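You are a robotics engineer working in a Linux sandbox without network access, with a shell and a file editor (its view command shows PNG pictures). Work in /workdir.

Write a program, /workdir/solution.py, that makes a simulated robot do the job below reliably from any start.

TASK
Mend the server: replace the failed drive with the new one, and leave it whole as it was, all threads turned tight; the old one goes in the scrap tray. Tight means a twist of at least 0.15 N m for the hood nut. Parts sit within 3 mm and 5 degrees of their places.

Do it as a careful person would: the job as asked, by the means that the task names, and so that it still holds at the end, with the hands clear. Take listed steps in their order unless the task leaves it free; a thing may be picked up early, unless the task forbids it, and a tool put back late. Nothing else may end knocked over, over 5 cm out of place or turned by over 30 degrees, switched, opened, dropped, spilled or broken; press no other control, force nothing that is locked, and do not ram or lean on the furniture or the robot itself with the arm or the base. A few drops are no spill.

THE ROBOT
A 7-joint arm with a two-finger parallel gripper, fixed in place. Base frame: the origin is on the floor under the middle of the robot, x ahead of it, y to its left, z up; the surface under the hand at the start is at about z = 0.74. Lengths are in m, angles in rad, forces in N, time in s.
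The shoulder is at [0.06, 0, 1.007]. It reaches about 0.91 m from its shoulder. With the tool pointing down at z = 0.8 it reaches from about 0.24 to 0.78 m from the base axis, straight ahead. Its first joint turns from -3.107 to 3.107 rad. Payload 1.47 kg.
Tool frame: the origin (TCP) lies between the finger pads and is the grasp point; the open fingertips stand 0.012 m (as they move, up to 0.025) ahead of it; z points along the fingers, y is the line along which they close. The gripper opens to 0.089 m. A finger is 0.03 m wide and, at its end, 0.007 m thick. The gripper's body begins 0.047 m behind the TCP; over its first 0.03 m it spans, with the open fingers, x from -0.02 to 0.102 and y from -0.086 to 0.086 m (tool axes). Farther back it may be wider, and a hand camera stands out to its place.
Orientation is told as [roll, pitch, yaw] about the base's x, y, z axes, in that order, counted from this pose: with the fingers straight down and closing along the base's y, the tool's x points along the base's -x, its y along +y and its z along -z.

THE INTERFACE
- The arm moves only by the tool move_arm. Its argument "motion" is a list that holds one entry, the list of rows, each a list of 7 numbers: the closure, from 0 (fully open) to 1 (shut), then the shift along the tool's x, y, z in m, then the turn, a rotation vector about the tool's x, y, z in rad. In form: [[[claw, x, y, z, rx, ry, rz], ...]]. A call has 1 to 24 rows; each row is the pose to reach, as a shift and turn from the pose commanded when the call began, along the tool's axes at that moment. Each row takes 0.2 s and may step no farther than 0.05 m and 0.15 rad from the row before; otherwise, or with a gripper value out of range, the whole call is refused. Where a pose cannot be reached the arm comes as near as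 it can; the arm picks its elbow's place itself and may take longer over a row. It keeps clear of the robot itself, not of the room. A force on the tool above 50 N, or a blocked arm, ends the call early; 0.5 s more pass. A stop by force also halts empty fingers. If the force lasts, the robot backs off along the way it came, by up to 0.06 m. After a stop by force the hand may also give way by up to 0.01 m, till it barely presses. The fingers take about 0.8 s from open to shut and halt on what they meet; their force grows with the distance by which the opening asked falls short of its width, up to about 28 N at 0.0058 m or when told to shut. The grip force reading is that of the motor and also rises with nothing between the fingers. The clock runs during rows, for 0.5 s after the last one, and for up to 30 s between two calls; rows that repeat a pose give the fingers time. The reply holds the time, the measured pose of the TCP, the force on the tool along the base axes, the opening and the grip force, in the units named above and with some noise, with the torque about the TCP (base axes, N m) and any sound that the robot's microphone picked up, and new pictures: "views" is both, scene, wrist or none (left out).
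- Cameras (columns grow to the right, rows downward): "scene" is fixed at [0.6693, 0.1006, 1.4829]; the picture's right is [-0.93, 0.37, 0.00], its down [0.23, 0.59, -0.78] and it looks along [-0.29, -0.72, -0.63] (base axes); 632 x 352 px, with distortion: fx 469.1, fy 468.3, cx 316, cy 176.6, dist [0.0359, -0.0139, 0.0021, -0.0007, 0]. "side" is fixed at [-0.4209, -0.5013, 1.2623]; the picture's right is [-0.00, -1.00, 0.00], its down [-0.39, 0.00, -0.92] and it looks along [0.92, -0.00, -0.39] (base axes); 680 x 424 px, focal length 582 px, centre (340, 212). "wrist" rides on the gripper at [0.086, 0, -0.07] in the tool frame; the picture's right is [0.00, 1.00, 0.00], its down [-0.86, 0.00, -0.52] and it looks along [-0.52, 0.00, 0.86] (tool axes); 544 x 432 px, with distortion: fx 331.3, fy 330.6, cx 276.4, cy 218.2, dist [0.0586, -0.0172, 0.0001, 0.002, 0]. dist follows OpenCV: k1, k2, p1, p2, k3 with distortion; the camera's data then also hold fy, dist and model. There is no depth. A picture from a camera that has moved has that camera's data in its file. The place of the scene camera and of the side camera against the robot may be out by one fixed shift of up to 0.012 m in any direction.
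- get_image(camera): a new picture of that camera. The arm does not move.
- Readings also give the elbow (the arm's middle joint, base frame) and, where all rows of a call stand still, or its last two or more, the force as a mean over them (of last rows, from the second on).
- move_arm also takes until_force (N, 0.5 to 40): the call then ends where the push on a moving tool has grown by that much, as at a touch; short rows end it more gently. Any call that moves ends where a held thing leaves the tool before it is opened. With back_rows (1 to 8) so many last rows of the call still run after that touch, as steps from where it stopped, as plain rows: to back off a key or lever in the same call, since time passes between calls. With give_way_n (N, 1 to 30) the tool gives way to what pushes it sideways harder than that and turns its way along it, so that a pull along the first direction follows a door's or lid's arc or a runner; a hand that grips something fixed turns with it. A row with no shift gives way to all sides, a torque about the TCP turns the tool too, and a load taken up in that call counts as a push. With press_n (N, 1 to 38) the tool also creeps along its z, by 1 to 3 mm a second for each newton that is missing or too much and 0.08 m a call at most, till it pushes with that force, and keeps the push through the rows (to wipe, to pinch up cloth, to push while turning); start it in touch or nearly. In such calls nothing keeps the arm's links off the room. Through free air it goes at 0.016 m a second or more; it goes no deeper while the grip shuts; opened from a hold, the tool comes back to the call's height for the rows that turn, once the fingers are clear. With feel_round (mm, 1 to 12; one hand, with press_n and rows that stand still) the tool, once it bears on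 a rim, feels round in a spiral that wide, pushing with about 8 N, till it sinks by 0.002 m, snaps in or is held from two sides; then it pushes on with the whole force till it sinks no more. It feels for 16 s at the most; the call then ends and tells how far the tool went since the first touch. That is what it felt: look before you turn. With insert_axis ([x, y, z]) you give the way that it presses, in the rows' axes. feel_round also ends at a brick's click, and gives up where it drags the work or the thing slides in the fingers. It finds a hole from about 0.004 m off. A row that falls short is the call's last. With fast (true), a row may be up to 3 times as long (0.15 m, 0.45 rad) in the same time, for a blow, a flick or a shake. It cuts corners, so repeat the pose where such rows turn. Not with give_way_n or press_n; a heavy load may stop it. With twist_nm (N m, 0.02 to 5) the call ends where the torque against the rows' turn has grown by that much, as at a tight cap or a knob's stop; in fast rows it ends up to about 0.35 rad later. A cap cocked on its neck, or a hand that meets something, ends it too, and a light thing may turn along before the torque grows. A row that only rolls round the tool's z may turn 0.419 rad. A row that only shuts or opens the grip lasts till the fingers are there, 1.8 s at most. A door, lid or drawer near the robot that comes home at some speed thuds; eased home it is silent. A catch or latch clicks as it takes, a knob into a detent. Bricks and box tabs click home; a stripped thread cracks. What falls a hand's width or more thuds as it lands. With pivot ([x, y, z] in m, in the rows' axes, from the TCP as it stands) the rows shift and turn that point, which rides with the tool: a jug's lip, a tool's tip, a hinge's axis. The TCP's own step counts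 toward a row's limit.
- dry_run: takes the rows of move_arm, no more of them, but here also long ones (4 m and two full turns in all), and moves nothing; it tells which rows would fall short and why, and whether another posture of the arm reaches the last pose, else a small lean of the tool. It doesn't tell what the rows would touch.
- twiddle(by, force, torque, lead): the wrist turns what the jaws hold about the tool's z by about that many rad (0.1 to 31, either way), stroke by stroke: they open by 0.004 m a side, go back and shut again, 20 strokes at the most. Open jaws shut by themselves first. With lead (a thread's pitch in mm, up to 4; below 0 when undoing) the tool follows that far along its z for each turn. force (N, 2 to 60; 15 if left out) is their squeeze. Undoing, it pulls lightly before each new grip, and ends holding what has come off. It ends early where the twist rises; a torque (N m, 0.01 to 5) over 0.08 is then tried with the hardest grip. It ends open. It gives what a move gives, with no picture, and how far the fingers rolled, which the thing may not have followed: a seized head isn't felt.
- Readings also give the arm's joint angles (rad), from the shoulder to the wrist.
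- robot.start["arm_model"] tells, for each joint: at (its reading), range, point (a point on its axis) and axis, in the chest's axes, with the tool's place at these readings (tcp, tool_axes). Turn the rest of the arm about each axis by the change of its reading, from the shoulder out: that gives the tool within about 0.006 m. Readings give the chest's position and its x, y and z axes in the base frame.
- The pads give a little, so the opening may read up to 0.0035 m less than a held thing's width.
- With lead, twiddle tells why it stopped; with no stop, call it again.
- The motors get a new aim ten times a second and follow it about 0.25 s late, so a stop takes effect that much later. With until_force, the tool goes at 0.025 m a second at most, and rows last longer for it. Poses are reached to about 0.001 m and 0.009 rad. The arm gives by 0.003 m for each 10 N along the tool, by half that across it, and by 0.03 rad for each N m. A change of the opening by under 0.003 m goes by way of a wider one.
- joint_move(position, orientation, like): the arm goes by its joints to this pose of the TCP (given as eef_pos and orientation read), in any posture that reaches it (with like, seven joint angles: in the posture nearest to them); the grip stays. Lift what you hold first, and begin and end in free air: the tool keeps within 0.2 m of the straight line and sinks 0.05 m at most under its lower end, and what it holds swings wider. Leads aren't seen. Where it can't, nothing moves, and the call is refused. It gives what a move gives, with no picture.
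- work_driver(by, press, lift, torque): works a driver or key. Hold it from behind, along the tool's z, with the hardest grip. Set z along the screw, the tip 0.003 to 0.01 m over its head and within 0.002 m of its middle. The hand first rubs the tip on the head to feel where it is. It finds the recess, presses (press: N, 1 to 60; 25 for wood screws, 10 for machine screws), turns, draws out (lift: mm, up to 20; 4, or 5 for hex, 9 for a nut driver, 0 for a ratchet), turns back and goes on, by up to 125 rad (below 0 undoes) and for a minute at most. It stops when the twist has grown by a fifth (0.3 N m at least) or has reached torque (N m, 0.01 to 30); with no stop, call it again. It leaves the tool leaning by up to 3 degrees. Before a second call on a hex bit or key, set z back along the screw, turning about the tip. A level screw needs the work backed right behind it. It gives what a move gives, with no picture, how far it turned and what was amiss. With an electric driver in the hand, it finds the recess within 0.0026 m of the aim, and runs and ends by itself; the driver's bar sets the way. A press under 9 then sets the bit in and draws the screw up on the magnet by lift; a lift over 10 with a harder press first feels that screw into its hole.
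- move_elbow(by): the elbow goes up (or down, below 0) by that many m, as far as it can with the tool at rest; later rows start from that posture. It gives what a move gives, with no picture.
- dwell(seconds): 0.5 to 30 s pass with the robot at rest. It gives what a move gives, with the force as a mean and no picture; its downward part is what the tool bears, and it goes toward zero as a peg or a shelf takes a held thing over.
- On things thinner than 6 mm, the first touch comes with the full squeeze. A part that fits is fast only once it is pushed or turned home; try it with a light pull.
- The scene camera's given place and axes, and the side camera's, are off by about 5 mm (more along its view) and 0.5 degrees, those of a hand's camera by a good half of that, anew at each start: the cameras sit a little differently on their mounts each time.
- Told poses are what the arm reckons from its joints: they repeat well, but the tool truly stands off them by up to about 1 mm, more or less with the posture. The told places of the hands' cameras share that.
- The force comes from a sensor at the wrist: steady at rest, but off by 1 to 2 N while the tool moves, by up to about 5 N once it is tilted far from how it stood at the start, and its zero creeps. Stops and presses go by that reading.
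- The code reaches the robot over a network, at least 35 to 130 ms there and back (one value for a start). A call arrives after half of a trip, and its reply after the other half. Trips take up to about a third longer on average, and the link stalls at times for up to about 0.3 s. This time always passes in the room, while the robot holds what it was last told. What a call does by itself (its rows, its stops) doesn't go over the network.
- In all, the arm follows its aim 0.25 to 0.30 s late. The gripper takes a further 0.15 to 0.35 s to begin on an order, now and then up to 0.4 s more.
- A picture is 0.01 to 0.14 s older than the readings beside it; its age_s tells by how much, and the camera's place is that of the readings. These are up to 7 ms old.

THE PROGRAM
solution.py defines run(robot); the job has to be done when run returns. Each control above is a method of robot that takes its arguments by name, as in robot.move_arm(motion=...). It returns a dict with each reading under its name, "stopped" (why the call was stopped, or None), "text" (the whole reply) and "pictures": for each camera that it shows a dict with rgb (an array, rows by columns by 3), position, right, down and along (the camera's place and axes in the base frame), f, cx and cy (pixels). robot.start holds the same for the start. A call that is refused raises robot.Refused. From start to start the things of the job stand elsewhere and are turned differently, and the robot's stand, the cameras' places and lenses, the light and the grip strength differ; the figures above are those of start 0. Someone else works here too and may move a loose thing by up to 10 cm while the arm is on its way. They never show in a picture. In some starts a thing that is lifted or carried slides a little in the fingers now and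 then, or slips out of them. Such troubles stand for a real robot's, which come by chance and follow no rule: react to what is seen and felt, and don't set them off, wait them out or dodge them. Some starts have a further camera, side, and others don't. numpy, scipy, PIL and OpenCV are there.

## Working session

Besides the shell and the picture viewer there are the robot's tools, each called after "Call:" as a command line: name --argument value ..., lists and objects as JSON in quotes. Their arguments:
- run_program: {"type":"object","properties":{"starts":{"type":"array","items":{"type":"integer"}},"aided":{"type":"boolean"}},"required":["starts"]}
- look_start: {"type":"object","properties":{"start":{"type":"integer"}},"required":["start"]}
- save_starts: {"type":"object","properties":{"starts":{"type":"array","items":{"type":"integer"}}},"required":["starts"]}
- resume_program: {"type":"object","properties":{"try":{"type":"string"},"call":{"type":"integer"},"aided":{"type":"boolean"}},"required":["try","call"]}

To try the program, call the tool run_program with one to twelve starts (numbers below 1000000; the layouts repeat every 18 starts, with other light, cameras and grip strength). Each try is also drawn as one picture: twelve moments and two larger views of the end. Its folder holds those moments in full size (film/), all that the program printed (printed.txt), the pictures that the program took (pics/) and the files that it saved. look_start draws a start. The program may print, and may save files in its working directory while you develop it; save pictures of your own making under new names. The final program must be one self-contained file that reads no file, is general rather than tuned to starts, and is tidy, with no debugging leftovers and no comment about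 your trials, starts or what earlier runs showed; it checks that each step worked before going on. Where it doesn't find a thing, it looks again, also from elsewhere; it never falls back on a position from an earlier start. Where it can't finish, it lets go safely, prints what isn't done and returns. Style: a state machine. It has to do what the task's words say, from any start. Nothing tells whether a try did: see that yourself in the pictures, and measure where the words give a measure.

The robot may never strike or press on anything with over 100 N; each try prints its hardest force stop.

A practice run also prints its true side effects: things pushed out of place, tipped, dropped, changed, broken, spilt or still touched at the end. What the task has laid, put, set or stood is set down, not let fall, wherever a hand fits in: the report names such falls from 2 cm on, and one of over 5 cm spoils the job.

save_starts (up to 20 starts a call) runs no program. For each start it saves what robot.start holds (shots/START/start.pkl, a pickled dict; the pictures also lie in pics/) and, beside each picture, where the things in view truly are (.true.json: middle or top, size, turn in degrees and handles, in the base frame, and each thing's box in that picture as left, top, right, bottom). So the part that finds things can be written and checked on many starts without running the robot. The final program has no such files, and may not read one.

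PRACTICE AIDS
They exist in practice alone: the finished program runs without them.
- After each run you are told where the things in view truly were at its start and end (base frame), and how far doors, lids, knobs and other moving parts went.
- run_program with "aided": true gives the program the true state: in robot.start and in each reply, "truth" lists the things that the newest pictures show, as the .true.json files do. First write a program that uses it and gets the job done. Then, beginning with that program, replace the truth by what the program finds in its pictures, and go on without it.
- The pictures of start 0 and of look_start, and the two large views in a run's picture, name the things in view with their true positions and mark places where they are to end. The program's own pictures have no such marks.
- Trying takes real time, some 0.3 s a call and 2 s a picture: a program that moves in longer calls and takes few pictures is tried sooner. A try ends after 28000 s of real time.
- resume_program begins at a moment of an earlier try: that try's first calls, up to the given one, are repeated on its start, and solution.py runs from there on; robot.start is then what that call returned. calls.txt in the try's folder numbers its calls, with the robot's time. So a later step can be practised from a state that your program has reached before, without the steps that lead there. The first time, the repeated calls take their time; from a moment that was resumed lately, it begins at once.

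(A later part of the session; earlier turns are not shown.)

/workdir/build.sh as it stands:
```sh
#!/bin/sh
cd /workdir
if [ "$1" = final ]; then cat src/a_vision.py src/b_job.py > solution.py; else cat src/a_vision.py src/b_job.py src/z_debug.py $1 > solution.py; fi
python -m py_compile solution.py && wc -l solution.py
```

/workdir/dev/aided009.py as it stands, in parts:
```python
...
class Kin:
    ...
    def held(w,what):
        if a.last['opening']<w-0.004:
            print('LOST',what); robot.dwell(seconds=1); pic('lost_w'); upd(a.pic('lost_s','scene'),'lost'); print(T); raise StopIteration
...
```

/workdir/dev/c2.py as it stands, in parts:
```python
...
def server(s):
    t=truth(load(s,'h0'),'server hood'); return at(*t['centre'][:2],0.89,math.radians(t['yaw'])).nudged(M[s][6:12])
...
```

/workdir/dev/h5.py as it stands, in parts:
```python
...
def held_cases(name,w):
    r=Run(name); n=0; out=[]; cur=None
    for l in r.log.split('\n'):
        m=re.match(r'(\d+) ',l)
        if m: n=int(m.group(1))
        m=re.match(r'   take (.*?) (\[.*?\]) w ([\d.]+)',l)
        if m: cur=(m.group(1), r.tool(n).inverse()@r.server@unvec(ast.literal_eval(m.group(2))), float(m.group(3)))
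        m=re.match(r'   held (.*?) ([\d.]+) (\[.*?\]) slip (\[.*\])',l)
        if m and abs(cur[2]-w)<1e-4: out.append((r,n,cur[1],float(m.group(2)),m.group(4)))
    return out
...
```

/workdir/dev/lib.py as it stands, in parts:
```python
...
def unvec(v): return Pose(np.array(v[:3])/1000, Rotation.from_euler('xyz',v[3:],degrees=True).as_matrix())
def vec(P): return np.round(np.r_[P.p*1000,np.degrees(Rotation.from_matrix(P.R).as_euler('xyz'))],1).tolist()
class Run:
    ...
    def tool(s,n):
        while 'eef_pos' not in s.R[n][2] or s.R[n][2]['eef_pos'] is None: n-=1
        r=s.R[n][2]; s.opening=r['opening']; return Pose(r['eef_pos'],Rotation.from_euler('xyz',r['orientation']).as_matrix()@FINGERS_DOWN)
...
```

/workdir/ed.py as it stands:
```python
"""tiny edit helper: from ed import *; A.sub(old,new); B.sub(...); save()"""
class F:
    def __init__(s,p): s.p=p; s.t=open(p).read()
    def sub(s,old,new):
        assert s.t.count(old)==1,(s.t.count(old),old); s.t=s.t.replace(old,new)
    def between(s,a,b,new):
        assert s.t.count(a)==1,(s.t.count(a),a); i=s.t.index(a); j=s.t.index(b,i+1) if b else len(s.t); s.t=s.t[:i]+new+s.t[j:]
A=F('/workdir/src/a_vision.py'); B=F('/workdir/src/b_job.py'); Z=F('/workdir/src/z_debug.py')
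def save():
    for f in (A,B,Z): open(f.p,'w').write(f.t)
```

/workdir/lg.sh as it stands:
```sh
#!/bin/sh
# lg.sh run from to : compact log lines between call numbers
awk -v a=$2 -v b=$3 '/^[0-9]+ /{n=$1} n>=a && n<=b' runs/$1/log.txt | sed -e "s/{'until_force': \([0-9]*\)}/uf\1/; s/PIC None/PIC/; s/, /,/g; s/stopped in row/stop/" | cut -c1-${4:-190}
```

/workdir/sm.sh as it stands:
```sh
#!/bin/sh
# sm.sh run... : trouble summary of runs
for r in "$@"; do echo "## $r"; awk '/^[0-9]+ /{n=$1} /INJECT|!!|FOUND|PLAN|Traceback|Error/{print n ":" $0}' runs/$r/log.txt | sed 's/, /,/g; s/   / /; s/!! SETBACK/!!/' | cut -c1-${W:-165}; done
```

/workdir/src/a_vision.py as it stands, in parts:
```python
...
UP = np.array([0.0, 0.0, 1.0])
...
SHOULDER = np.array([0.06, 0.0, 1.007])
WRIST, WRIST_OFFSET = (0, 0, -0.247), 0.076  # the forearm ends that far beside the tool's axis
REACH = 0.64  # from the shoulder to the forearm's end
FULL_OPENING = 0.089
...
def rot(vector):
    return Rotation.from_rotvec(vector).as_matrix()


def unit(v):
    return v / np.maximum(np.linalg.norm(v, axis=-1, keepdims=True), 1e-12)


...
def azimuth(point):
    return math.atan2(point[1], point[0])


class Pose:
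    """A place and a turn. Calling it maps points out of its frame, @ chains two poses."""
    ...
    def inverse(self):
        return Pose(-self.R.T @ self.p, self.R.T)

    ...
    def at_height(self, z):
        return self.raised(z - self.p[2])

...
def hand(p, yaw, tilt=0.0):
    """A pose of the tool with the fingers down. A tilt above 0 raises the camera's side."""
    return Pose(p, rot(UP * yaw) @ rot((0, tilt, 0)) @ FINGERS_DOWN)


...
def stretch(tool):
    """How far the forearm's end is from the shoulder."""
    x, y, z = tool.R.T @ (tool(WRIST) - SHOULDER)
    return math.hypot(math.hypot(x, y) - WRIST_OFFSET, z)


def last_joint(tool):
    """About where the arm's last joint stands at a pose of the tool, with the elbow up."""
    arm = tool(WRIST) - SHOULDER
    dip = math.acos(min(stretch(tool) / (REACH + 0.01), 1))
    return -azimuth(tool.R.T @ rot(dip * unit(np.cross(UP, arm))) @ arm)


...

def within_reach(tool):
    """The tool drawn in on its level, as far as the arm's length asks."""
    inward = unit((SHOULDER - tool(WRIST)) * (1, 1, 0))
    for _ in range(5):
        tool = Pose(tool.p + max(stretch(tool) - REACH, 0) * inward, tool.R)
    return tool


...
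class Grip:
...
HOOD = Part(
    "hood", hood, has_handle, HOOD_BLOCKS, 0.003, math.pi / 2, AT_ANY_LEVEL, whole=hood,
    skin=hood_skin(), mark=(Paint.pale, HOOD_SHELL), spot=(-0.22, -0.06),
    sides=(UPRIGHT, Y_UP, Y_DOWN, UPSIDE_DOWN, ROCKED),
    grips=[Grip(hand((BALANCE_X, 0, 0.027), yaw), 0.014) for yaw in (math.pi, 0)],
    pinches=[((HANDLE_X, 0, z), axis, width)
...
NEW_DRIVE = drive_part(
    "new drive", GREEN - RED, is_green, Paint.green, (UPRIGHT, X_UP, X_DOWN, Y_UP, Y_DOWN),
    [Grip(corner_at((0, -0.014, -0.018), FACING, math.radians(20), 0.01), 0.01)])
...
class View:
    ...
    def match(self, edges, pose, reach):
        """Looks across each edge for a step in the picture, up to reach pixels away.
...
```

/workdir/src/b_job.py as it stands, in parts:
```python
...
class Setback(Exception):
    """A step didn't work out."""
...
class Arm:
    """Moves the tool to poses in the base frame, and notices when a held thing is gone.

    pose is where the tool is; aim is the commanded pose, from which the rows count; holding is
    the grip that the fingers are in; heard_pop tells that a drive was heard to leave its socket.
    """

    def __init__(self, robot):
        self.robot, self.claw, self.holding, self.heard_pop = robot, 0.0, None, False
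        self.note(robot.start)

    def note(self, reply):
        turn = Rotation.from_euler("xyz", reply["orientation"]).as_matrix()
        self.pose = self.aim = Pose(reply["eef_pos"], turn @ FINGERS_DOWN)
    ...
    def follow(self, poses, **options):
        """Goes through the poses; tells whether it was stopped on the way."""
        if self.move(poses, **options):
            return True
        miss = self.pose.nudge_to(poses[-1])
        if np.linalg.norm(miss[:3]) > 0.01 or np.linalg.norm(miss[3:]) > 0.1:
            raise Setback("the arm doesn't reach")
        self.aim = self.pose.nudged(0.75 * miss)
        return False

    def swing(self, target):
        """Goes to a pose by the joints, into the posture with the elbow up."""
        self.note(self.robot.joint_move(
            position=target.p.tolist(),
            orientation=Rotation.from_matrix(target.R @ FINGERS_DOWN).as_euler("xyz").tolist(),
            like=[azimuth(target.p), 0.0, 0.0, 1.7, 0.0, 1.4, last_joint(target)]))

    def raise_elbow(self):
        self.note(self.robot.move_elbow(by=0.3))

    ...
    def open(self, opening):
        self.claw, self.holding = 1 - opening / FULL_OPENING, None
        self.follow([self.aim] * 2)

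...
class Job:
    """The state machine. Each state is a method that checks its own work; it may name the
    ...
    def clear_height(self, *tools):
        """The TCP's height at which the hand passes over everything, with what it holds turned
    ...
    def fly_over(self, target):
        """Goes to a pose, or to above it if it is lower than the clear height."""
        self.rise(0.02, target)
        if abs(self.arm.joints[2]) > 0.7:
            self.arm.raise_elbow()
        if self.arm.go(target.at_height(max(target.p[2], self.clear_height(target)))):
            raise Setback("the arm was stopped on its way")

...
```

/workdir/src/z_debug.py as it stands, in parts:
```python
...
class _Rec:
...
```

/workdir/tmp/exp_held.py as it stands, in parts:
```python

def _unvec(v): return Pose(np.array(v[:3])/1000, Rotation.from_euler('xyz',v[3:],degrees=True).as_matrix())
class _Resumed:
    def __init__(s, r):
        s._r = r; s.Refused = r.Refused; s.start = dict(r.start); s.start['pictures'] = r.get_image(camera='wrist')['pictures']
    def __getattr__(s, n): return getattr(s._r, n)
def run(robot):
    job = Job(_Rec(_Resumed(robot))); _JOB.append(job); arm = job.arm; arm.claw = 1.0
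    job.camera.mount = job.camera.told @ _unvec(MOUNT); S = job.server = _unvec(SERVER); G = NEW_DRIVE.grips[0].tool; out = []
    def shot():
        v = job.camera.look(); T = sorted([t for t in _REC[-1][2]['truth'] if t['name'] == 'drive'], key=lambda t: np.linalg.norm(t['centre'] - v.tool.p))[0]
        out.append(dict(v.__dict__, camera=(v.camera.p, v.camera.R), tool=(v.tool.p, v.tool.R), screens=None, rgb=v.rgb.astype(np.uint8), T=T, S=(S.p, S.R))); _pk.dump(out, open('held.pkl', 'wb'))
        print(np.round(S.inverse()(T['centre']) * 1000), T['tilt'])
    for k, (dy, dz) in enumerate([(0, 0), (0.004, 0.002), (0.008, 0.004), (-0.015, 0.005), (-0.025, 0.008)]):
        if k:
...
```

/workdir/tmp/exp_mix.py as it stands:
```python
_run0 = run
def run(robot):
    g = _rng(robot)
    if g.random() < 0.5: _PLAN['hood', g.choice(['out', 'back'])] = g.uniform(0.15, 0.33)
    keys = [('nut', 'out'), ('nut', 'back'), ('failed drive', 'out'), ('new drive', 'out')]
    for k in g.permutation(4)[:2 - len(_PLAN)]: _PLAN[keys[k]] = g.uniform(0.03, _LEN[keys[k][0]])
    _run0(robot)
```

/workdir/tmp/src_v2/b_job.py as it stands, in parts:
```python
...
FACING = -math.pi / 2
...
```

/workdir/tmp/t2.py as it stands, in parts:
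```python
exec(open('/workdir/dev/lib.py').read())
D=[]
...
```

Call:
run_program --starts '[85,86,89,90,91,92,93,94,95,96]' --aided true

```text
start 85: the program ran to its end; ended at 780 s after 261 calls; force stops 0; side effects: none; picture: runs/043_start85/film.png
truly, at the start (base frame, m): server hood middle [0.477, -0.406, 0.879], turned -135.0 degrees; drive middle [0.385, -0.554, 0.81], turned -135.0 degrees; hood nut middle [0.434, -0.448, 0.899], turned -135.0 degrees; scrap tray top [0.222, -0.561, 0.752], turned -45.0 degrees; scrap tray middle [0.222, -0.561, 0.762], turned -45.0 degrees
truly, at the end (base frame, m): server hood middle [0.477, -0.406, 0.879], turned -135.0 degrees; drive middle [0.478, -0.405, 0.822], turned -135.0 degrees; hood nut middle [0.434, -0.448, 0.899], turned -101.0 degrees; failed drive middle [0.222, -0.564, 0.76], turned 129.0 degrees; scrap tray top [0.222, -0.562, 0.752], turned -45.0 degrees; server middle [0.476, -0.406, 0.825], turned -135.0 degrees; brown work board middle [0.462, -0.392, 0.761], turned -135.0 degrees; scrap tray middle [0.222, -0.562, 0.762], turned -45.0 degrees; leaflet middle [0.754, -0.571, 0.873], turned -131.0 degrees
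Trying to put the nut aside: the part isn't in the fingers
Trying to pull the failed drive: the part isn't in the fingers
Trying to put it in the empty bay: the drive has slid in the fingers and needs a new grip
Job done.

start 86: the program ran to its end; ended at 857 s after 297 calls; force stops 0; side effects: none; picture: runs/043_start86/film.png
truly, at the start (base frame, m): server hood middle [0.406, -0.406, 0.879], turned -135.0 degrees; drive middle [0.314, -0.554, 0.81], turned -135.0 degrees; hood nut middle [0.363, -0.448, 0.899], turned -135.0 degrees; scrap tray top [0.151, -0.561, 0.752], turned -45.0 degrees; server middle [0.406, -0.406, 0.825], turned -135.0 degrees; brown work board middle [0.392, -0.392, 0.761], turned -135.0 degrees
truly, at the end (base frame, m): server hood middle [0.406, -0.406, 0.879], turned -135.0 degrees; drive middle [0.407, -0.404, 0.822], turned -135.0 degrees; hood nut middle [0.363, -0.448, 0.899], turned -86.0 degrees; failed drive middle [0.154, -0.563, 0.76], turned 152.0 degrees; scrap tray top [0.151, -0.561, 0.752], turned -45.0 degrees; server middle [0.406, -0.406, 0.825], turned -135.0 degrees; brown work board middle [0.392, -0.392, 0.761], turned -135.0 degrees; leaflet middle [0.595, -0.64, 0.873], turned -141.0 degrees; scrap tray middle [0.151, -0.561, 0.762], turned -45.0 degrees
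Trying to put the hood back on: the part isn't in the fingers
Trying to fetch the nut: the part isn't in the fingers
Trying to fetch the nut: the nut lies awkwardly
Job done.

start 89: the program ran to its end; ended at 1090 s after 378 calls; force stops 0; side effects: none; picture: runs/043_start89/film.png
truly, at the start (base frame, m): server hood middle [0.335, -0.406, 0.879], turned -135.0 degrees; drive middle [0.243, -0.554, 0.81], turned -135.0 degrees; hood nut middle [0.293, -0.448, 0.899], turned -135.0 degrees; scrap tray top [0.08, -0.561, 0.752], turned -45.0 degrees; server middle [0.335, -0.406, 0.825], turned -135.0 degrees; brown work board middle [0.321, -0.392, 0.761], turned -135.0 degrees; scrap tray middle [0.08, -0.561, 0.762], turned -45.0 degrees
truly, at the end (base frame, m): server hood middle [0.335, -0.406, 0.879], turned -135.0 degrees; drive middle [0.336, -0.404, 0.822], turned -135.0 degrees; hood nut middle [0.292, -0.448, 0.899], turned -159.0 degrees; failed drive middle [0.081, -0.563, 0.76], turned -78.0 degrees; scrap tray top [0.08, -0.561, 0.752], turned -45.0 degrees; server middle [0.335, -0.406, 0.825], turned -135.0 degrees; brown work board middle [0.321, -0.392, 0.761], turned -135.0 degrees; scrap tray middle [0.08, -0.561, 0.762], turned -45.0 degrees; leaflet middle [0.602, -0.602, 0.873], turned -140.0 degrees
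Trying to put the hood aside: the part isn't in the fingers
Trying to lift the hood off: the hood lies awkwardly
Trying to lift the hood off: the hood lies awkwardly
Trying to put it in the empty bay: the part isn't in the fingers
Trying to fetch the new drive: the new drive lies awkwardly
Trying to fetch the new drive: the new drive lies awkwardly
Job done.

start 90: the program ran to its end; ended at 454 s after 151 calls; force stops 0; side effects: none; picture: runs/043_start90/film.png
truly, at the start (base frame, m): server hood middle [0.406, -0.477, 0.879], turned -135.0 degrees; drive middle [0.314, -0.625, 0.81], turned -135.0 degrees; hood nut middle [0.363, -0.519, 0.899], turned -135.0 degrees; scrap tray top [0.257, -0.699, 0.752], turned 144.0 degrees; server middle [0.406, -0.477, 0.825], turned -135.0 degrees; brown work board middle [0.392, -0.463, 0.761], turned -135.0 degrees
truly, at the end (base frame, m): server hood middle [0.52, -0.279, 0.779], turned -135.0 degrees; drive middle [0.448, -0.434, 0.822], turned -135.0 degrees; drive middle [0.428, -0.455, 0.822], turned -135.0 degrees; drive middle [0.314, -0.625, 0.81], turned -135.0 degrees; drive middle [0.387, -0.496, 0.822], turned -135.0 degrees; hood nut middle [0.229, -0.512, 0.757], turned 166.0 degrees; failed drive middle [0.169, -0.547, 0.81], turned -165.0 degrees; scrap tray top [0.249, -0.697, 0.752], turned 143.0 degrees; scrap tray middle [0.249, -0.697, 0.762], turned 143.0 degrees; server middle [0.406, -0.477, 0.825], turned -135.0 degrees; brown work board middle [0.392, -0.463, 0.761], turned -135.0 degrees
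Trying to lay it in the scrap tray: the part isn't in the fingers
Trying to pull the failed drive: the failed drive lies awkwardly
Trying to pull the failed drive: the arm doesn't reach
Trying to pull the failed drive: the arm doesn't reach
Trying to pull the failed drive: the arm doesn't reach
Trying to pull the failed drive: the arm doesn't reach
Trying to pull the failed drive: the arm doesn't reach
Trying to pull the failed drive: the arm doesn't reach
Trying to pull the failed drive: the arm doesn't reach
Trying to pull the failed drive: the arm doesn't reach
Trying to pull the failed drive: the arm doesn't reach
Trying to pull the failed drive: the arm doesn't reach
Trying to take the hand clear: the arm doesn't reach
Not done: pull the failed drive; lay it in the scrap tray; fetch the new drive; put it in the empty bay; press the drives home; fetch the hood; put the hood back on; fetch the nut; set it on the stud; screw it down; turn it tight

start 91: the program ran to its end; ended at 851 s after 270 calls; force stops 0; side effects: none; picture: runs/043_start91/film.png
truly, at the start (base frame, m): server hood middle [0.441, -0.512, 0.879], turned -135.0 degrees; drive middle [0.349, -0.661, 0.81], turned -135.0 degrees; hood nut middle [0.399, -0.554, 0.899], turned -135.0 degrees; scrap tray top [0.187, -0.668, 0.752], turned -45.0 degrees; server middle [0.441, -0.512, 0.825], turned -135.0 degrees; brown work board middle [0.427, -0.498, 0.761], turned -135.0 degrees
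truly, at the end (base frame, m): server hood middle [0.441, -0.512, 0.879], turned -135.0 degrees; drive middle [0.443, -0.511, 0.822], turned -135.0 degrees; hood nut middle [0.399, -0.554, 0.899], turned -160.0 degrees; failed drive middle [0.188, -0.669, 0.76], turned 146.0 degrees; scrap tray top [0.187, -0.668, 0.752], turned -45.0 degrees; server middle [0.441, -0.512, 0.825], turned -135.0 degrees; brown work board middle [0.427, -0.498, 0.761], turned -135.0 degrees; scrap tray middle [0.187, -0.668, 0.762], turned -45.0 degrees; leaflet middle [0.635, -0.783, 0.873], turned -141.0 degrees
Trying to pull the failed drive: the part isn't in the fingers
Trying to put the hood back on: the part isn't in the fingers
Trying to fetch the hood: the hood isn't where it should be
Job done.

start 92: the program ran to its end; ended at 792 s after 280 calls; force stops 0; side effects: none; picture: runs/043_start92/film.png
truly, at the start (base frame, m): server hood middle [0.3, -0.441, 0.879], turned -135.0 degrees; drive middle [0.208, -0.59, 0.81], turned -135.0 degrees; hood nut middle [0.257, -0.484, 0.899], turned -135.0 degrees; scrap tray top [0.045, -0.597, 0.752], turned -45.0 degrees; server middle [0.3, -0.441, 0.825], turned -135.0 degrees; scrap tray middle [0.045, -0.597, 0.762], turned -45.0 degrees; brown work board middle [0.286, -0.427, 0.761], turned -135.0 degrees
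truly, at the end (base frame, m): server hood middle [0.3, -0.441, 0.879], turned -135.0 degrees; hood nut middle [0.257, -0.484, 0.899], turned -173.0 degrees; failed drive middle [0.045, -0.598, 0.76], turned 139.0 degrees; scrap tray top [0.045, -0.597, 0.752], turned -45.0 degrees; server middle [0.3, -0.441, 0.825], turned -135.0 degrees; brown work board middle [0.286, -0.427, 0.761], turned -135.0 degrees; scrap tray middle [0.045, -0.597, 0.762], turned -45.0 degrees; leaflet middle [0.572, -0.561, 0.873], turned -136.0 degrees
Trying to lay it in the scrap tray: the part isn't in the fingers
Trying to set it on the stud: the part isn't in the fingers
Job done.

start 93: the program ran to its end; ended at 880 s after 287 calls; force stops 0; side effects: none; picture: runs/043_start93/film.png
truly, at the start (base frame, m): server hood middle [0.441, -0.512, 0.879], turned -135.0 degrees; drive middle [0.349, -0.661, 0.81], turned -135.0 degrees; hood nut middle [0.399, -0.554, 0.899], turned -135.0 degrees; scrap tray top [0.187, -0.668, 0.752], turned -45.0 degrees; server middle [0.441, -0.512, 0.825], turned -135.0 degrees; brown work board middle [0.427, -0.498, 0.761], turned -135.0 degrees
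truly, at the end (base frame, m): server hood middle [0.442, -0.512, 0.879], turned -135.0 degrees; drive middle [0.442, -0.511, 0.822], turned -135.0 degrees; hood nut middle [0.399, -0.554, 0.899], turned -105.0 degrees; failed drive middle [0.187, -0.671, 0.76], turned 156.0 degrees; scrap tray top [0.185, -0.67, 0.752], turned -46.0 degrees; server middle [0.441, -0.512, 0.825], turned -135.0 degrees; brown work board middle [0.427, -0.498, 0.761], turned -135.0 degrees; scrap tray middle [0.185, -0.67, 0.762], turned -46.0 degrees; leaflet middle [0.714, -0.682, 0.873], turned -136.0 degrees
Trying to lift the hood off: the part isn't in the fingers
Trying to put the hood aside: the part isn't in the fingers
Trying to lay it in the scrap tray: the part isn't in the fingers
Trying to pull the failed drive: the failed drive lies awkwardly
Trying to set that part down better: the part isn't in the fingers
Job done.

start 94: the program ran to its end; ended at 474 s after 216 calls; force stops 0; side effects: server nut on the floor; picture: runs/043_start94/film.png
truly, at the start (base frame, m): server hood middle [0.406, -0.406, 0.879], turned -135.0 degrees; drive middle [0.314, -0.554, 0.81], turned -135.0 degrees; hood nut middle [0.363, -0.448, 0.899], turned -135.0 degrees; scrap tray top [0.151, -0.561, 0.752], turned -45.0 degrees; server middle [0.406, -0.406, 0.825], turned -135.0 degrees; scrap tray middle [0.151, -0.561, 0.762], turned -45.0 degrees
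truly, at the end (base frame, m): server hood middle [0.406, -0.406, 0.879], turned -135.0 degrees; drive middle [0.314, -0.554, 0.81], turned -135.0 degrees; hood nut middle [0.179, -0.325, 0.013], turned -11.0 degrees; scrap tray top [0.151, -0.561, 0.752], turned -45.0 degrees; server middle [0.406, -0.406, 0.825], turned -135.0 degrees
Trying to put the nut aside: the part isn't in the fingers
Trying to unscrew the hood nut: the nut isn't to be seen
Trying to unscrew the hood nut: the nut isn't to be seen
Trying to unscrew the hood nut: the nut isn't to be seen
Trying to unscrew the hood nut: the nut isn't to be seen
Trying to unscrew the hood nut: the nut isn't to be seen
Trying to unscrew the hood nut: the nut isn't to be seen
Trying to unscrew the hood nut: the nut isn't to be seen
Trying to unscrew the hood nut: the nut isn't to be seen
Trying to unscrew the hood nut: the nut isn't to be seen
Trying to unscrew the hood nut: the nut isn't to be seen
Not done: unscrew the hood nut; put the nut aside; lift the hood off; put the hood aside; pull the failed drive; lay it in the scrap tray; fetch the new drive; put it in the empty bay; press the drives home; fetch the hood; put the hood back on; fetch the nut; set it on the stud; screw it down; turn it tight

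start 95: the program ran to its end; ended at 1352 s after 482 calls; force stops 0; side effects: none; picture: runs/043_start95/film.png
truly, at the start (base frame, m): server hood middle [0.441, -0.512, 0.879], turned -135.0 degrees; drive middle [0.349, -0.661, 0.81], turned -135.0 degrees; hood nut middle [0.399, -0.554, 0.899], turned -135.0 degrees; scrap tray top [0.187, -0.668, 0.752], turned -45.0 degrees
truly, at the end (base frame, m): server hood middle [0.441, -0.512, 0.879], turned -135.0 degrees; drive middle [0.443, -0.511, 0.822], turned -135.0 degrees; hood nut middle [0.399, -0.554, 0.899], turned -120.0 degrees; failed drive middle [0.189, -0.669, 0.76], turned 147.0 degrees; scrap tray top [0.187, -0.668, 0.752], turned -45.0 degrees; server middle [0.441, -0.512, 0.825], turned -135.0 degrees; brown work board middle [0.427, -0.498, 0.761], turned -135.0 degrees; scrap tray middle [0.187, -0.668, 0.762], turned -45.0 degrees; leaflet middle [0.709, -0.684, 0.873], turned -125.0 degrees
Trying to put the nut aside: the part isn't in the fingers
Trying to put the hood aside: the part isn't in the fingers
Trying to put it in the empty bay: the part isn't in the fingers
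Trying to fetch the new drive: the new drive lies awkwardly
Trying to fetch the new drive: the new drive lies awkwardly
Trying to set that part down better: the arm doesn't reach
Trying to put it in the empty bay: the part isn't in the fingers
Trying to fetch the hood: the part isn't in the fingers
Trying to fetch the hood: the part isn't in the fingers
Trying to fetch the nut: the nut lies awkwardly
Trying to fetch the nut: the nut lies awkwardly
Job done.

start 96: the program ran to its end; ended at 757 s after 252 calls; force stops 0; side effects: failed drive was dropped, not set down; picture: runs/043_start96/film.png
truly, at the start (base frame, m): server hood middle [0.477, -0.477, 0.879], turned -135.0 degrees; drive middle [0.385, -0.625, 0.81], turned -135.0 degrees; hood nut middle [0.434, -0.519, 0.899], turned -135.0 degrees; scrap tray top [0.222, -0.632, 0.752], turned -45.0 degrees; scrap tray middle [0.222, -0.632, 0.762], turned -45.0 degrees; server middle [0.477, -0.477, 0.825], turned -135.0 degrees
truly, at the end (base frame, m): server hood middle [0.477, -0.477, 0.879], turned -135.0 degrees; drive middle [0.478, -0.475, 0.822], turned -135.0 degrees; hood nut middle [0.434, -0.519, 0.899], turned -160.0 degrees; failed drive middle [0.208, -0.625, 0.76], turned 130.0 degrees; scrap tray top [0.207, -0.622, 0.752], turned -43.0 degrees; server middle [0.476, -0.477, 0.825], turned -135.0 degrees; brown work board middle [0.462, -0.462, 0.761], turned -135.0 degrees; scrap tray middle [0.207, -0.622, 0.762], turned -43.0 degrees; leaflet middle [0.747, -0.697, 0.873], turned -137.0 degrees
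Trying to lay it in the scrap tray: the part isn't in the fingers
Trying to fetch the new drive: the part isn't in the fingers
Job done.
```

```bash
cd /workdir && W=160 ./sm.sh 043_start90 043_start94 | uniq -f1 | head; n=$(awk '/^[0-9]+ /{n=$1} /doesn.t reach/{print n; exit}' runs/043_start90/log.txt); ./lg.sh 043_start90 $((n-14)) $((n+3)) 260; W=160 ./sm.sh 043_start95 | grep -B1 "doesn't reach"; grep -l "scrap tray: the part isn't\|scrap_old_drive.*fingers" runs/*/printed.txt runs/*/log.txt 2>/dev/null | while read f; do d=$(dirname $f); grep -q INJECT $d/solution.py || echo $d; done | sort -u
```

```text
## 043_start90
89: INJECT ('failed drive','out') 0.519 [271.7,-4.7,64.5,0.2,78.0,-80.5]
91:!! scrap_old_drive the part isn't in the fingers
104: FOUND failed drive 0.74 tilt 87 yaw -157 [282,17,-97] ('err',[0,1,0],'true tilt',87)
104:!! pull_old_drive the failed drive lies awkwardly
106: PLAN 160 ('w',0.017,'pick','yaw -58 tilt -44','place','yaw 59 tilt 42',[215.0,-120.0,-18.0],0,'goal') 6s
132:!! pull_old_drive the arm doesn't reach
## 043_start94
40: INJECT ('nut','out') 0.191 [149.9,-99.9,29.2,0.0,0.0,-60.0]
42:!! park_nut the part isn't in the fingers
118 move 18  406.7 [0.1591,-0.5104,1.0378] [-0.003,-0.735,-1.305] F [1.0,1.4,-2.5] w 0.0168 J [0.4,0.8,-2.0,2.1] 
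119 PIC
   held failed drive 0.75 [216.6,-117.5,181.6,-2.4,-0.1,-30.0] slip [0.2,3.0,-1.1,-2.4,-0.0,-0.2]
120 move 0 {'by': 0.3} 408.6 [0.1593,-0.5104,1.0367] [0.003,-0.733,-1.312] F [0.9,1.2,-2.7] w 0.0168 J [1.3,0.3,-2.7,2.7] 
121 move 2  409.7 [0.1586,-0.5089,1.037] [-0.001,-0.773,-1.309] F [1.3,1.3,-2.6] w 0.0168 J [1.4,0.3,-2.7,2.6] 
122 move 6 uf10 417.7 [0.1594,-0.5094,0.8775] [0.0,-0.779,-1.311] F [0.0,1.3,-1.9] w 0.0168 J [1.7,-0.2,-3.0,0.4] 
123 move 7 uf4 420.5 [0.1586,-0.5089,0.8492] [-0.002,-0.777,-1.307] F [1.2,1.7,-2.4] w 0.0168 J [1.7,-0.2,-3.1,0.3] 
124 move 10 uf4 423.0 [0.1579,-0.5093,0.8374] [-0.003,-0.777,-1.307] F [0.7,1.4,-0.5] w 0.0168 J [1.7,-0.2,-3.1,0.2] stop 9: FORCE
125 move 4 uf4 424.2 [0.158,-0.5094,0.8374] [-0.002,-0.777,-1.307] F [0.9,1.6,-0.3] w 0.0168 J [1.7,-0.2,-3.1,0.2] stop 3: FORCE
126 PIC
   held failed drive 0.75 [216.0,-120.3,-17.3,0.0,-0.1,-30.0] slip [0.2,3.0,-1.1,-2.4,-0.0,-0.2]
127 move 2  426.0 [0.1589,-0.5094,0.8373] [-0.003,-0.777,-1.307] F [0.89,1.49,-0.44] w 0.0316 J [1.7,-0.2,-3.1,0.2] 
128 move 7  428.0 [0.1589,-0.5095,0.8974] [-0.003,-0.777,-1.307] F [1.1,1.6,-0.3] w 0.0316 J [1.5,-0.1,-2.8,0.4] 
129 move 4  429.5 [0.1585,-0.5096,0.9567] [-0.003,-0.777,-1.307] F [1.2,1.4,-0.5] w 0.0316 J [0.4,-0.2,-1.6,0.7] 
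== pull_old_drive
130 move 7  431.6 [0.158,-0.5091,1.0648] [-0.002,-0.777,-1.307] F [1.3,1.6,-0.4] w 0.0316 J [0.3,-0.4,-1.3,0.6] 
131 move 0 {'by': 0.3} 432.6 [0.1579,-0.5092,1.0646] [-0.003,-0.777,-1.307] F [1.0,1.8,-0.3] w 0.0316 J [0.2,-0.3,-1.3,0.5] 
132 move 24  435.3 [0.1724,-0.552,1.0645] [0.005,-0.384,-2.15] F [1.3,0.9,-0.2] w 0.0316 J [1.7,-0.9,-2.3,1.0] out of reach,approached as far as the arm can: row 10 (row 10: joint 6 at its end (1 is at the shoulder); short by 0.008 m and 0.14 rad)
!! SETBACK pull_old_drive the arm doesn't reach
== pull_old_drive
133 move 0 {'by': 0.3} 436.2 [0.1718,-0.5521,1.0647] [0.005,-0.386,-2.15] F [1.1,0.9,0.0] w 0.0316 J [1.7,-0.9,-2.3,1.0] 
134 move 20  437.1 [0.1718,-0.5521,1.0647] [0.005,-0.386,-2.15] F [1.3,1.1,0.0] w 0.0316 J [1.7,-0.9,-2.3,1.0] out of reach,approached as far as the arm can: row 1 (row 1: joint 6 at its end (1 is at the shoulder); short by 0.005 m and 0.105 rad)
!! SETBACK pull_old_drive the arm doesn't reach
== pull_old_drive
135 move 0 {'by': 0.3} 438.5 [0.1718,-0.5523,1.0638] [0.005,-0.384,-2.15] F [1.5,1.1,-0.1] w 0.0316 J [1.7,-0.9,-2.3,1.0] 
165: PLAN 150 ('w',0.076,'pick','yaw -3 tilt -29','place','yaw 59 tilt 52',[110.0,-135.0,-18.0],0,'goal') 1s
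181:!! set_part_right the arm doesn't reach
```

```bash
cd /workdir && cat > tmp/e1.py <<'E'
from ed import *
A.between("def last_joint(tool):","def within_reach(",'''def forearm(tool):
    """About which way the forearm points in the tool's frame, with the elbow up."""
    arm = unit(tool(WRIST) - SHOULDER)
    dip = math.acos(min(stretch(tool) / (REACH + 0.01), 1))
    return tool.R.T @ rot(dip * unit(np.cross(UP, arm))) @ arm


def last_joint(tool):
    return -azimuth(forearm(tool))


def strain(tool):
    """How near a pose of the tool is to the arm's limits: 0 for well within, 1 for at them."""
    return max(0, (stretch(tool) - 0.59) / 0.045,
               (0.35 - np.linalg.norm(tool(WRIST) - SHOULDER)) / 0.1,
               (abs(last_joint(tool)) - 2.3) / 0.5,
               0.9 - 2 * math.acos(forearm(tool)[2] * 0.999),
               (math.acos(-tool.R[2, 2] * 0.999) - 1) / 0.2)


''')
B.sub('''    the grip that the fingers are in; heard_pop tells that a drive was heard to leave its socket.
''','''    the grip that the fingers are in; cramped tells that the arm fell short in its posture;
    heard_pop tells that a drive was heard to leave its socket.
''')
B.sub('''        self.robot, self.claw, self.holding, self.heard_pop = robot, 0.0, None, False
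''','''        self.robot, self.claw, self.holding = robot, 0.0, None
        self.cramped = self.heard_pop = False
''')
B.sub('''            raise Setback("the arm doesn't reach")
''','''            self.cramped = True
            raise Setback("the arm doesn't reach")
''')
B.sub('''        """Goes to a pose by the joints, into the posture with the elbow up."""
''','''        """Goes to a pose by the joints, into the posture with the elbow up."""
        self.cramped = False
''')
B.sub('''        if abs(self.arm.joints[2]) > 0.7:
            self.arm.raise_elbow()
''','''        if self.arm.cramped:
            ease = self.server @ hand((0, -0.1, 0), FACING)
            height = self.clear_height(ease) + 0.07
            self.arm.swing(ease.at_height(height))
        elif abs(self.arm.joints[2]) > 0.7:
            self.arm.raise_elbow()
''')
save()
E
PYTHONPATH=. python tmp/e1.py; grep -n "def fly_over" -A16 src/b_job.py; n=181; ./lg.sh 043_start95 176 186 240
```

```text
277:    def fly_over(self, target):
278-        """Goes to a pose, or to above it if it is lower than the clear height."""
279-        self.rise(0.02, target)
280-        if self.arm.cramped:
281-            ease = self.server @ hand((0, -0.1, 0), FACING)
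282-            height = self.clear_height(ease) + 0.07
283-            self.arm.swing(ease.at_height(height))
284-        elif abs(self.arm.joints[2]) > 0.7:
285-            self.arm.raise_elbow()
286-        if self.arm.go(target.at_height(max(target.p[2], self.clear_height(target)))):
287-            raise Setback("the arm was stopped on its way")
288-
289-    def travel(self, target):
290-        self.fly_over(target)
291-        if self.arm.aim.p[2] > target.p[2] + 0.002 and self.arm.go(target, until_force=10):
292-            raise Setback("the arm was stopped on its way down")
293-
176 move 3  527.1 [0.2727,-0.5143,0.9948] [0.0,0.527,-2.417] F [0.9,-0.2,-2.8] w 0.076 J [-1.7,0.5,0.4,-2.0] 
177 move 19  531.9 [0.2664,-0.4881,0.9945] [-0.004,-0.918,-1.298] F [0.7,0.5,-2.9] w 0.076 J [-2.6,-0.4,1.2,-1.7] 
178 PIC
   held new drive 0.82 [109.5,-134.9,161.0,-0.3,-0.4,60.2] slip [-0.4,0.4,0.2,-0.2,-0.7,-0.1]
179 move 0 {'by': 0.3} 533.3 [0.2662,-0.4882,0.9951] [-0.002,-0.918,-1.3] F [0.3,0.4,-2.9] w 0.076 J [-2.5,-0.3,1.1,-1.9] 
180 move 2  534.4 [0.2664,-0.4881,0.9947] [0.012,-0.916,-1.319] F [0.4,0.1,-2.9] w 0.076 J [-2.5,-0.3,1.1,-1.9] 
181 move 5 uf10 538.9 [0.2664,-0.4876,0.8963] [0.014,-0.916,-1.321] F [0.6,0.1,-3.3] w 0.076 J [-3.1,-0.8,1.6,-1.8] out of reach,approached as far as the arm can: row 3 (row 3: joint 1 at its end (1 is at the shoulder); short by 0.006 m and
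!! SETBACK set_part_right the arm doesn't reach
== set_part_right
== lift_awkward_part
182 move 6  540.8 [0.2676,-0.4875,0.9948] [0.012,-0.911,-1.318] F [0.5,0.3,-3.1] w 0.076 J [-2.7,-0.5,1.2,-1.5] 
183 move 0 {'by': 0.3} 542.4 [0.2676,-0.4879,0.9945] [0.011,-0.911,-1.318] F [0.6,0.4,-3.3] w 0.076 J [-2.3,-0.3,1.0,-2.1] 
184 move 19  546.8 [0.2719,-0.5137,0.995] [-0.001,0.534,-2.421] F [0.7,-0.4,-2.7] w 0.076 J [-1.7,0.5,0.4,-2.0] 
185 move 24 uf4 552.4 [0.2718,-0.5132,0.9034] [-0.002,0.532,-2.421] F [0.6,-0.3,-2.5] w 0.076 J [-1.7,0.6,0.4,-2.1] 
186 move 24 uf4 557.8 [0.2722,-0.5139,0.8132] [-0.002,0.532,-2.421] F [0.5,-0.1,-2.6] w 0.076 J [-1.7,0.7,0.4,-2.2] 
```

```bash
cd /workdir && cat > tmp/e1.py <<'E'
from ed import *
B.sub('''            height = self.clear_height(ease) + 0.07
            self.arm.swing(ease.at_height(height))
''','''            self.arm.swing(ease.at_height(self.clear_height(ease) + 0.07))
''')
save()
E
PYTHONPATH=. python tmp/e1.py; cat > tmp/exp_cramp.py <<'E'
def strain(tool):
    return max(0, (stretch(tool) - 0.59) / 0.045, (0.35 - np.linalg.norm(tool(WRIST) - SHOULDER)) / 0.1, (abs(last_joint(tool)) - 2.3) / 0.5, (math.acos(-tool.R[2, 2] * 0.999) - 1) / 0.2)
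E
./build.sh "tmp/inject.py tmp/exp_mix.py tmp/exp_cramp.py"
```

```text
1839 solution.py
```

Call:
run_program --starts '[90,95]' --aided true

```text
start 90: the program ran to its end; ended at 1009 s after 343 calls; force stops 0; side effects: none; picture: runs/044_start90/film.png
truly, at the start (base frame, m): server hood middle [0.406, -0.477, 0.879], turned -135.0 degrees; drive middle [0.314, -0.625, 0.81], turned -135.0 degrees; hood nut middle [0.363, -0.519, 0.899], turned -135.0 degrees; scrap tray top [0.257, -0.699, 0.752], turned 144.0 degrees; server middle [0.406, -0.477, 0.825], turned -135.0 degrees; brown work board middle [0.392, -0.463, 0.761], turned -135.0 degrees
truly, at the end (base frame, m): server hood middle [0.406, -0.477, 0.879], turned -135.0 degrees; drive middle [0.407, -0.475, 0.822], turned -135.0 degrees; hood nut middle [0.363, -0.519, 0.899], turned 149.0 degrees; failed drive middle [0.257, -0.701, 0.76], turned 143.0 degrees; scrap tray top [0.257, -0.699, 0.752], turned 144.0 degrees; server middle [0.406, -0.477, 0.825], turned -135.0 degrees; brown work board middle [0.392, -0.463, 0.761], turned -135.0 degrees; scrap tray middle [0.257, -0.699, 0.762], turned 144.0 degrees; leaflet middle [0.692, -0.631, 0.873], turned -142.0 degrees
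Trying to put the nut aside: the part isn't in the fingers
Trying to put it in the empty bay: the part isn't in the fingers
Trying to fetch the new drive: the new drive lies awkwardly
Trying to fetch the nut: the nut lies awkwardly
Trying to fetch the nut: the nut lies awkwardly
Job done.

start 95: the program ran to its end; ended at 723 s after 210 calls; force stops 0; side effects: none; picture: runs/044_start95/film.png
truly, at the start (base frame, m): server hood middle [0.441, -0.512, 0.879], turned -135.0 degrees; drive middle [0.349, -0.661, 0.81], turned -135.0 degrees; hood nut middle [0.399, -0.554, 0.899], turned -135.0 degrees; scrap tray top [0.187, -0.668, 0.752], turned -45.0 degrees
truly, at the end (base frame, m): server hood middle [0.441, -0.512, 0.879], turned -135.0 degrees; drive middle [0.442, -0.511, 0.822], turned -135.0 degrees; hood nut middle [0.398, -0.554, 0.899], turned 50.0 degrees; failed drive middle [0.188, -0.668, 0.76], turned 158.0 degrees; scrap tray top [0.186, -0.668, 0.752], turned -45.0 degrees; server middle [0.441, -0.512, 0.825], turned -135.0 degrees; brown work board middle [0.427, -0.498, 0.761], turned -135.0 degrees; scrap tray middle [0.186, -0.668, 0.762], turned -45.0 degrees; leaflet middle [0.709, -0.684, 0.873], turned -125.0 degrees
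Trying to put the nut aside: the part isn't in the fingers
Trying to put the hood aside: the part isn't in the fingers
Job done.
```

```bash
cd /workdir && python - <<'E'
import re,ast
exec(open('/workdir/dev/lib.py').read())
cases=[]
for name,n in (('043s90',132),('043s95',181),('042s85',153)):
    r=Run(name); T=r.tool(n); held=None; k=0; cur=None
    for l in r.log.split('\n'):
        m=re.match(r'(\d+) ',l)
        if m: k=int(m.group(1))
        m=re.match(r'   take (.*?) (\[.*?\]) w ([\d.]+)',l)
        if m and k<n: cur=(m.group(1), vec(r.tool(k).inverse()@r.server@unvec(ast.literal_eval(m.group(2)))), float(m.group(3)))
    cases.append((T.p.tolist(), vec(r.server), cur if name!='043s90' else None))
open('tmp/exp_res.py','w').write('CASES=%r\n'%cases+'''
def _unvec(v): return Pose(np.array(v[:3])/1000, Rotation.from_euler('xyz',v[3:],degrees=True).as_matrix())
def run(robot):
    p,S,h=min(CASES,key=lambda c:np.linalg.norm(np.array(c[0])-robot.start['eef_pos']))
    job=Job.__new__(Job); job.robot=_Rec(robot); job.arm=Arm(job.robot); job.server=_unvec(S); job.places={}; job.lost=set(); job.part=None; _JOB.append(job)
    job.arm.claw=1-job.arm.opening/FULL_OPENING
    if h:
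        job.part={'hood':HOOD,'new drive':NEW_DRIVE}[h[0]]; job.held=_unvec(h[1]); job.grip=job.arm.holding=Grip(job.held.inverse(),h[2]); job.arm.claw=1.0
    job.arm.cramped=True
    try: job.fly_over(job.server@hand((0.1,-0.1,0.1),FACING))
    except Exception as e: print('ERR',repr(e))
    print(job.arm.joints, job.arm.opening)
''')
E
./build.sh tmp/exp_res.py
```

```text
1816 solution.py
```

Call:
resume_program --try "043_start90" --call 132

```text
start 90: the program ran to its end; ended at 442 s after 2 calls; force stops 0; side effects: none; picture: runs/045_start90/film.png
truly, at the start (base frame, m): server hood middle [0.406, -0.477, 0.879], turned -135.0 degrees; drive middle [0.314, -0.625, 0.81], turned -135.0 degrees; hood nut middle [0.363, -0.519, 0.899], turned -135.0 degrees; scrap tray top [0.257, -0.699, 0.752], turned 144.0 degrees; server middle [0.406, -0.477, 0.825], turned -135.0 degrees; brown work board middle [0.392, -0.463, 0.761], turned -135.0 degrees
truly, at the end (base frame, m): server hood middle [0.52, -0.279, 0.779], turned -135.0 degrees; drive middle [0.428, -0.455, 0.822], turned -135.0 degrees; drive middle [0.314, -0.625, 0.81], turned -135.0 degrees; drive middle [0.387, -0.496, 0.822], turned -135.0 degrees; hood nut middle [0.229, -0.512, 0.757], turned 166.0 degrees; failed drive middle [0.169, -0.547, 0.81], turned -165.0 degrees; scrap tray top [0.249, -0.697, 0.752], turned 143.0 degrees; server middle [0.406, -0.477, 0.825], turned -135.0 degrees; brown work board middle [0.392, -0.463, 0.761], turned -135.0 degrees; scrap tray middle [0.249, -0.697, 0.762], turned 143.0 degrees
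[-0.857, 0.159, -0.333, 1.792, 0.054, 1.203, -0.415] 0.0316
```

Call:
resume_program --try "042_start85" --call 153

```text
start 85: the program ran to its end; ended at 497 s after 3 calls; force stops 0; side effects: server hood is still touched; picture: runs/046_start85/film.png
truly, at the start (base frame, m): server hood middle [0.477, -0.406, 0.879], turned -135.0 degrees; drive middle [0.385, -0.554, 0.81], turned -135.0 degrees; hood nut middle [0.434, -0.448, 0.899], turned -135.0 degrees; scrap tray top [0.222, -0.561, 0.752], turned -45.0 degrees; scrap tray middle [0.222, -0.561, 0.762], turned -45.0 degrees
truly, at the end (base frame, m): server hood middle [0.352, -0.409, 0.982], turned 45.0 degrees; drive middle [0.519, -0.363, 0.822], turned -135.0 degrees; drive middle [0.499, -0.384, 0.822], turned -135.0 degrees; drive middle [0.385, -0.554, 0.81], turned -135.0 degrees; drive middle [0.458, -0.425, 0.822], turned -135.0 degrees; hood nut middle [0.299, -0.443, 0.757], turned 156.0 degrees; failed drive middle [0.478, -0.405, 0.822], turned -135.0 degrees; scrap tray top [0.222, -0.561, 0.752], turned -45.0 degrees; server middle [0.477, -0.406, 0.825], turned -135.0 degrees; brown work board middle [0.462, -0.392, 0.761], turned -135.0 degrees; scrap tray middle [0.222, -0.561, 0.762], turned -45.0 degrees
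[-0.869, 0.038, -0.11, 1.831, 0.007, 1.272, -0.197] 0.056
```

```bash
cd /workdir; cat build.sh; wc src/*.py; ls tmp | head -80
```

```text
#!/bin/sh
cd /workdir
if [ "$1" = final ]; then cat src/a_vision.py src/b_job.py > solution.py; else cat src/a_vision.py src/b_job.py src/z_debug.py $1 > solution.py; fi
python -m py_compile solution.py && wc -l solution.py
  900  5291 40987 src/a_vision.py
  823  4027 38743 src/b_job.py
   80   678  5254 src/z_debug.py
 1803  9996 84984 total
a.png
cases.txt
drops016.pkl
e1.py
exp_acc.py
exp_cramp.py
exp_drag.py
exp_drop.py
exp_held.py
exp_hood.py
exp_inj.py
exp_mix.py
exp_new.py
exp_pull.py
exp_res.py
f_fai.png
f_hoo.png
f_new.png
f_nut.png
final_v7.py
inject.py
log.txt
m.png
m1.png
m2.png
m3.png
mounts.pkl
o0
o1
o1.txt
o2.txt
scene0.png
scene1.png
side0.png
side1.png
src_v1
src_v2
src_v3
src_v4
src_v5
src_v6
src_v7
t1.py
t2.py
wrist0.png
wrist1.png
```

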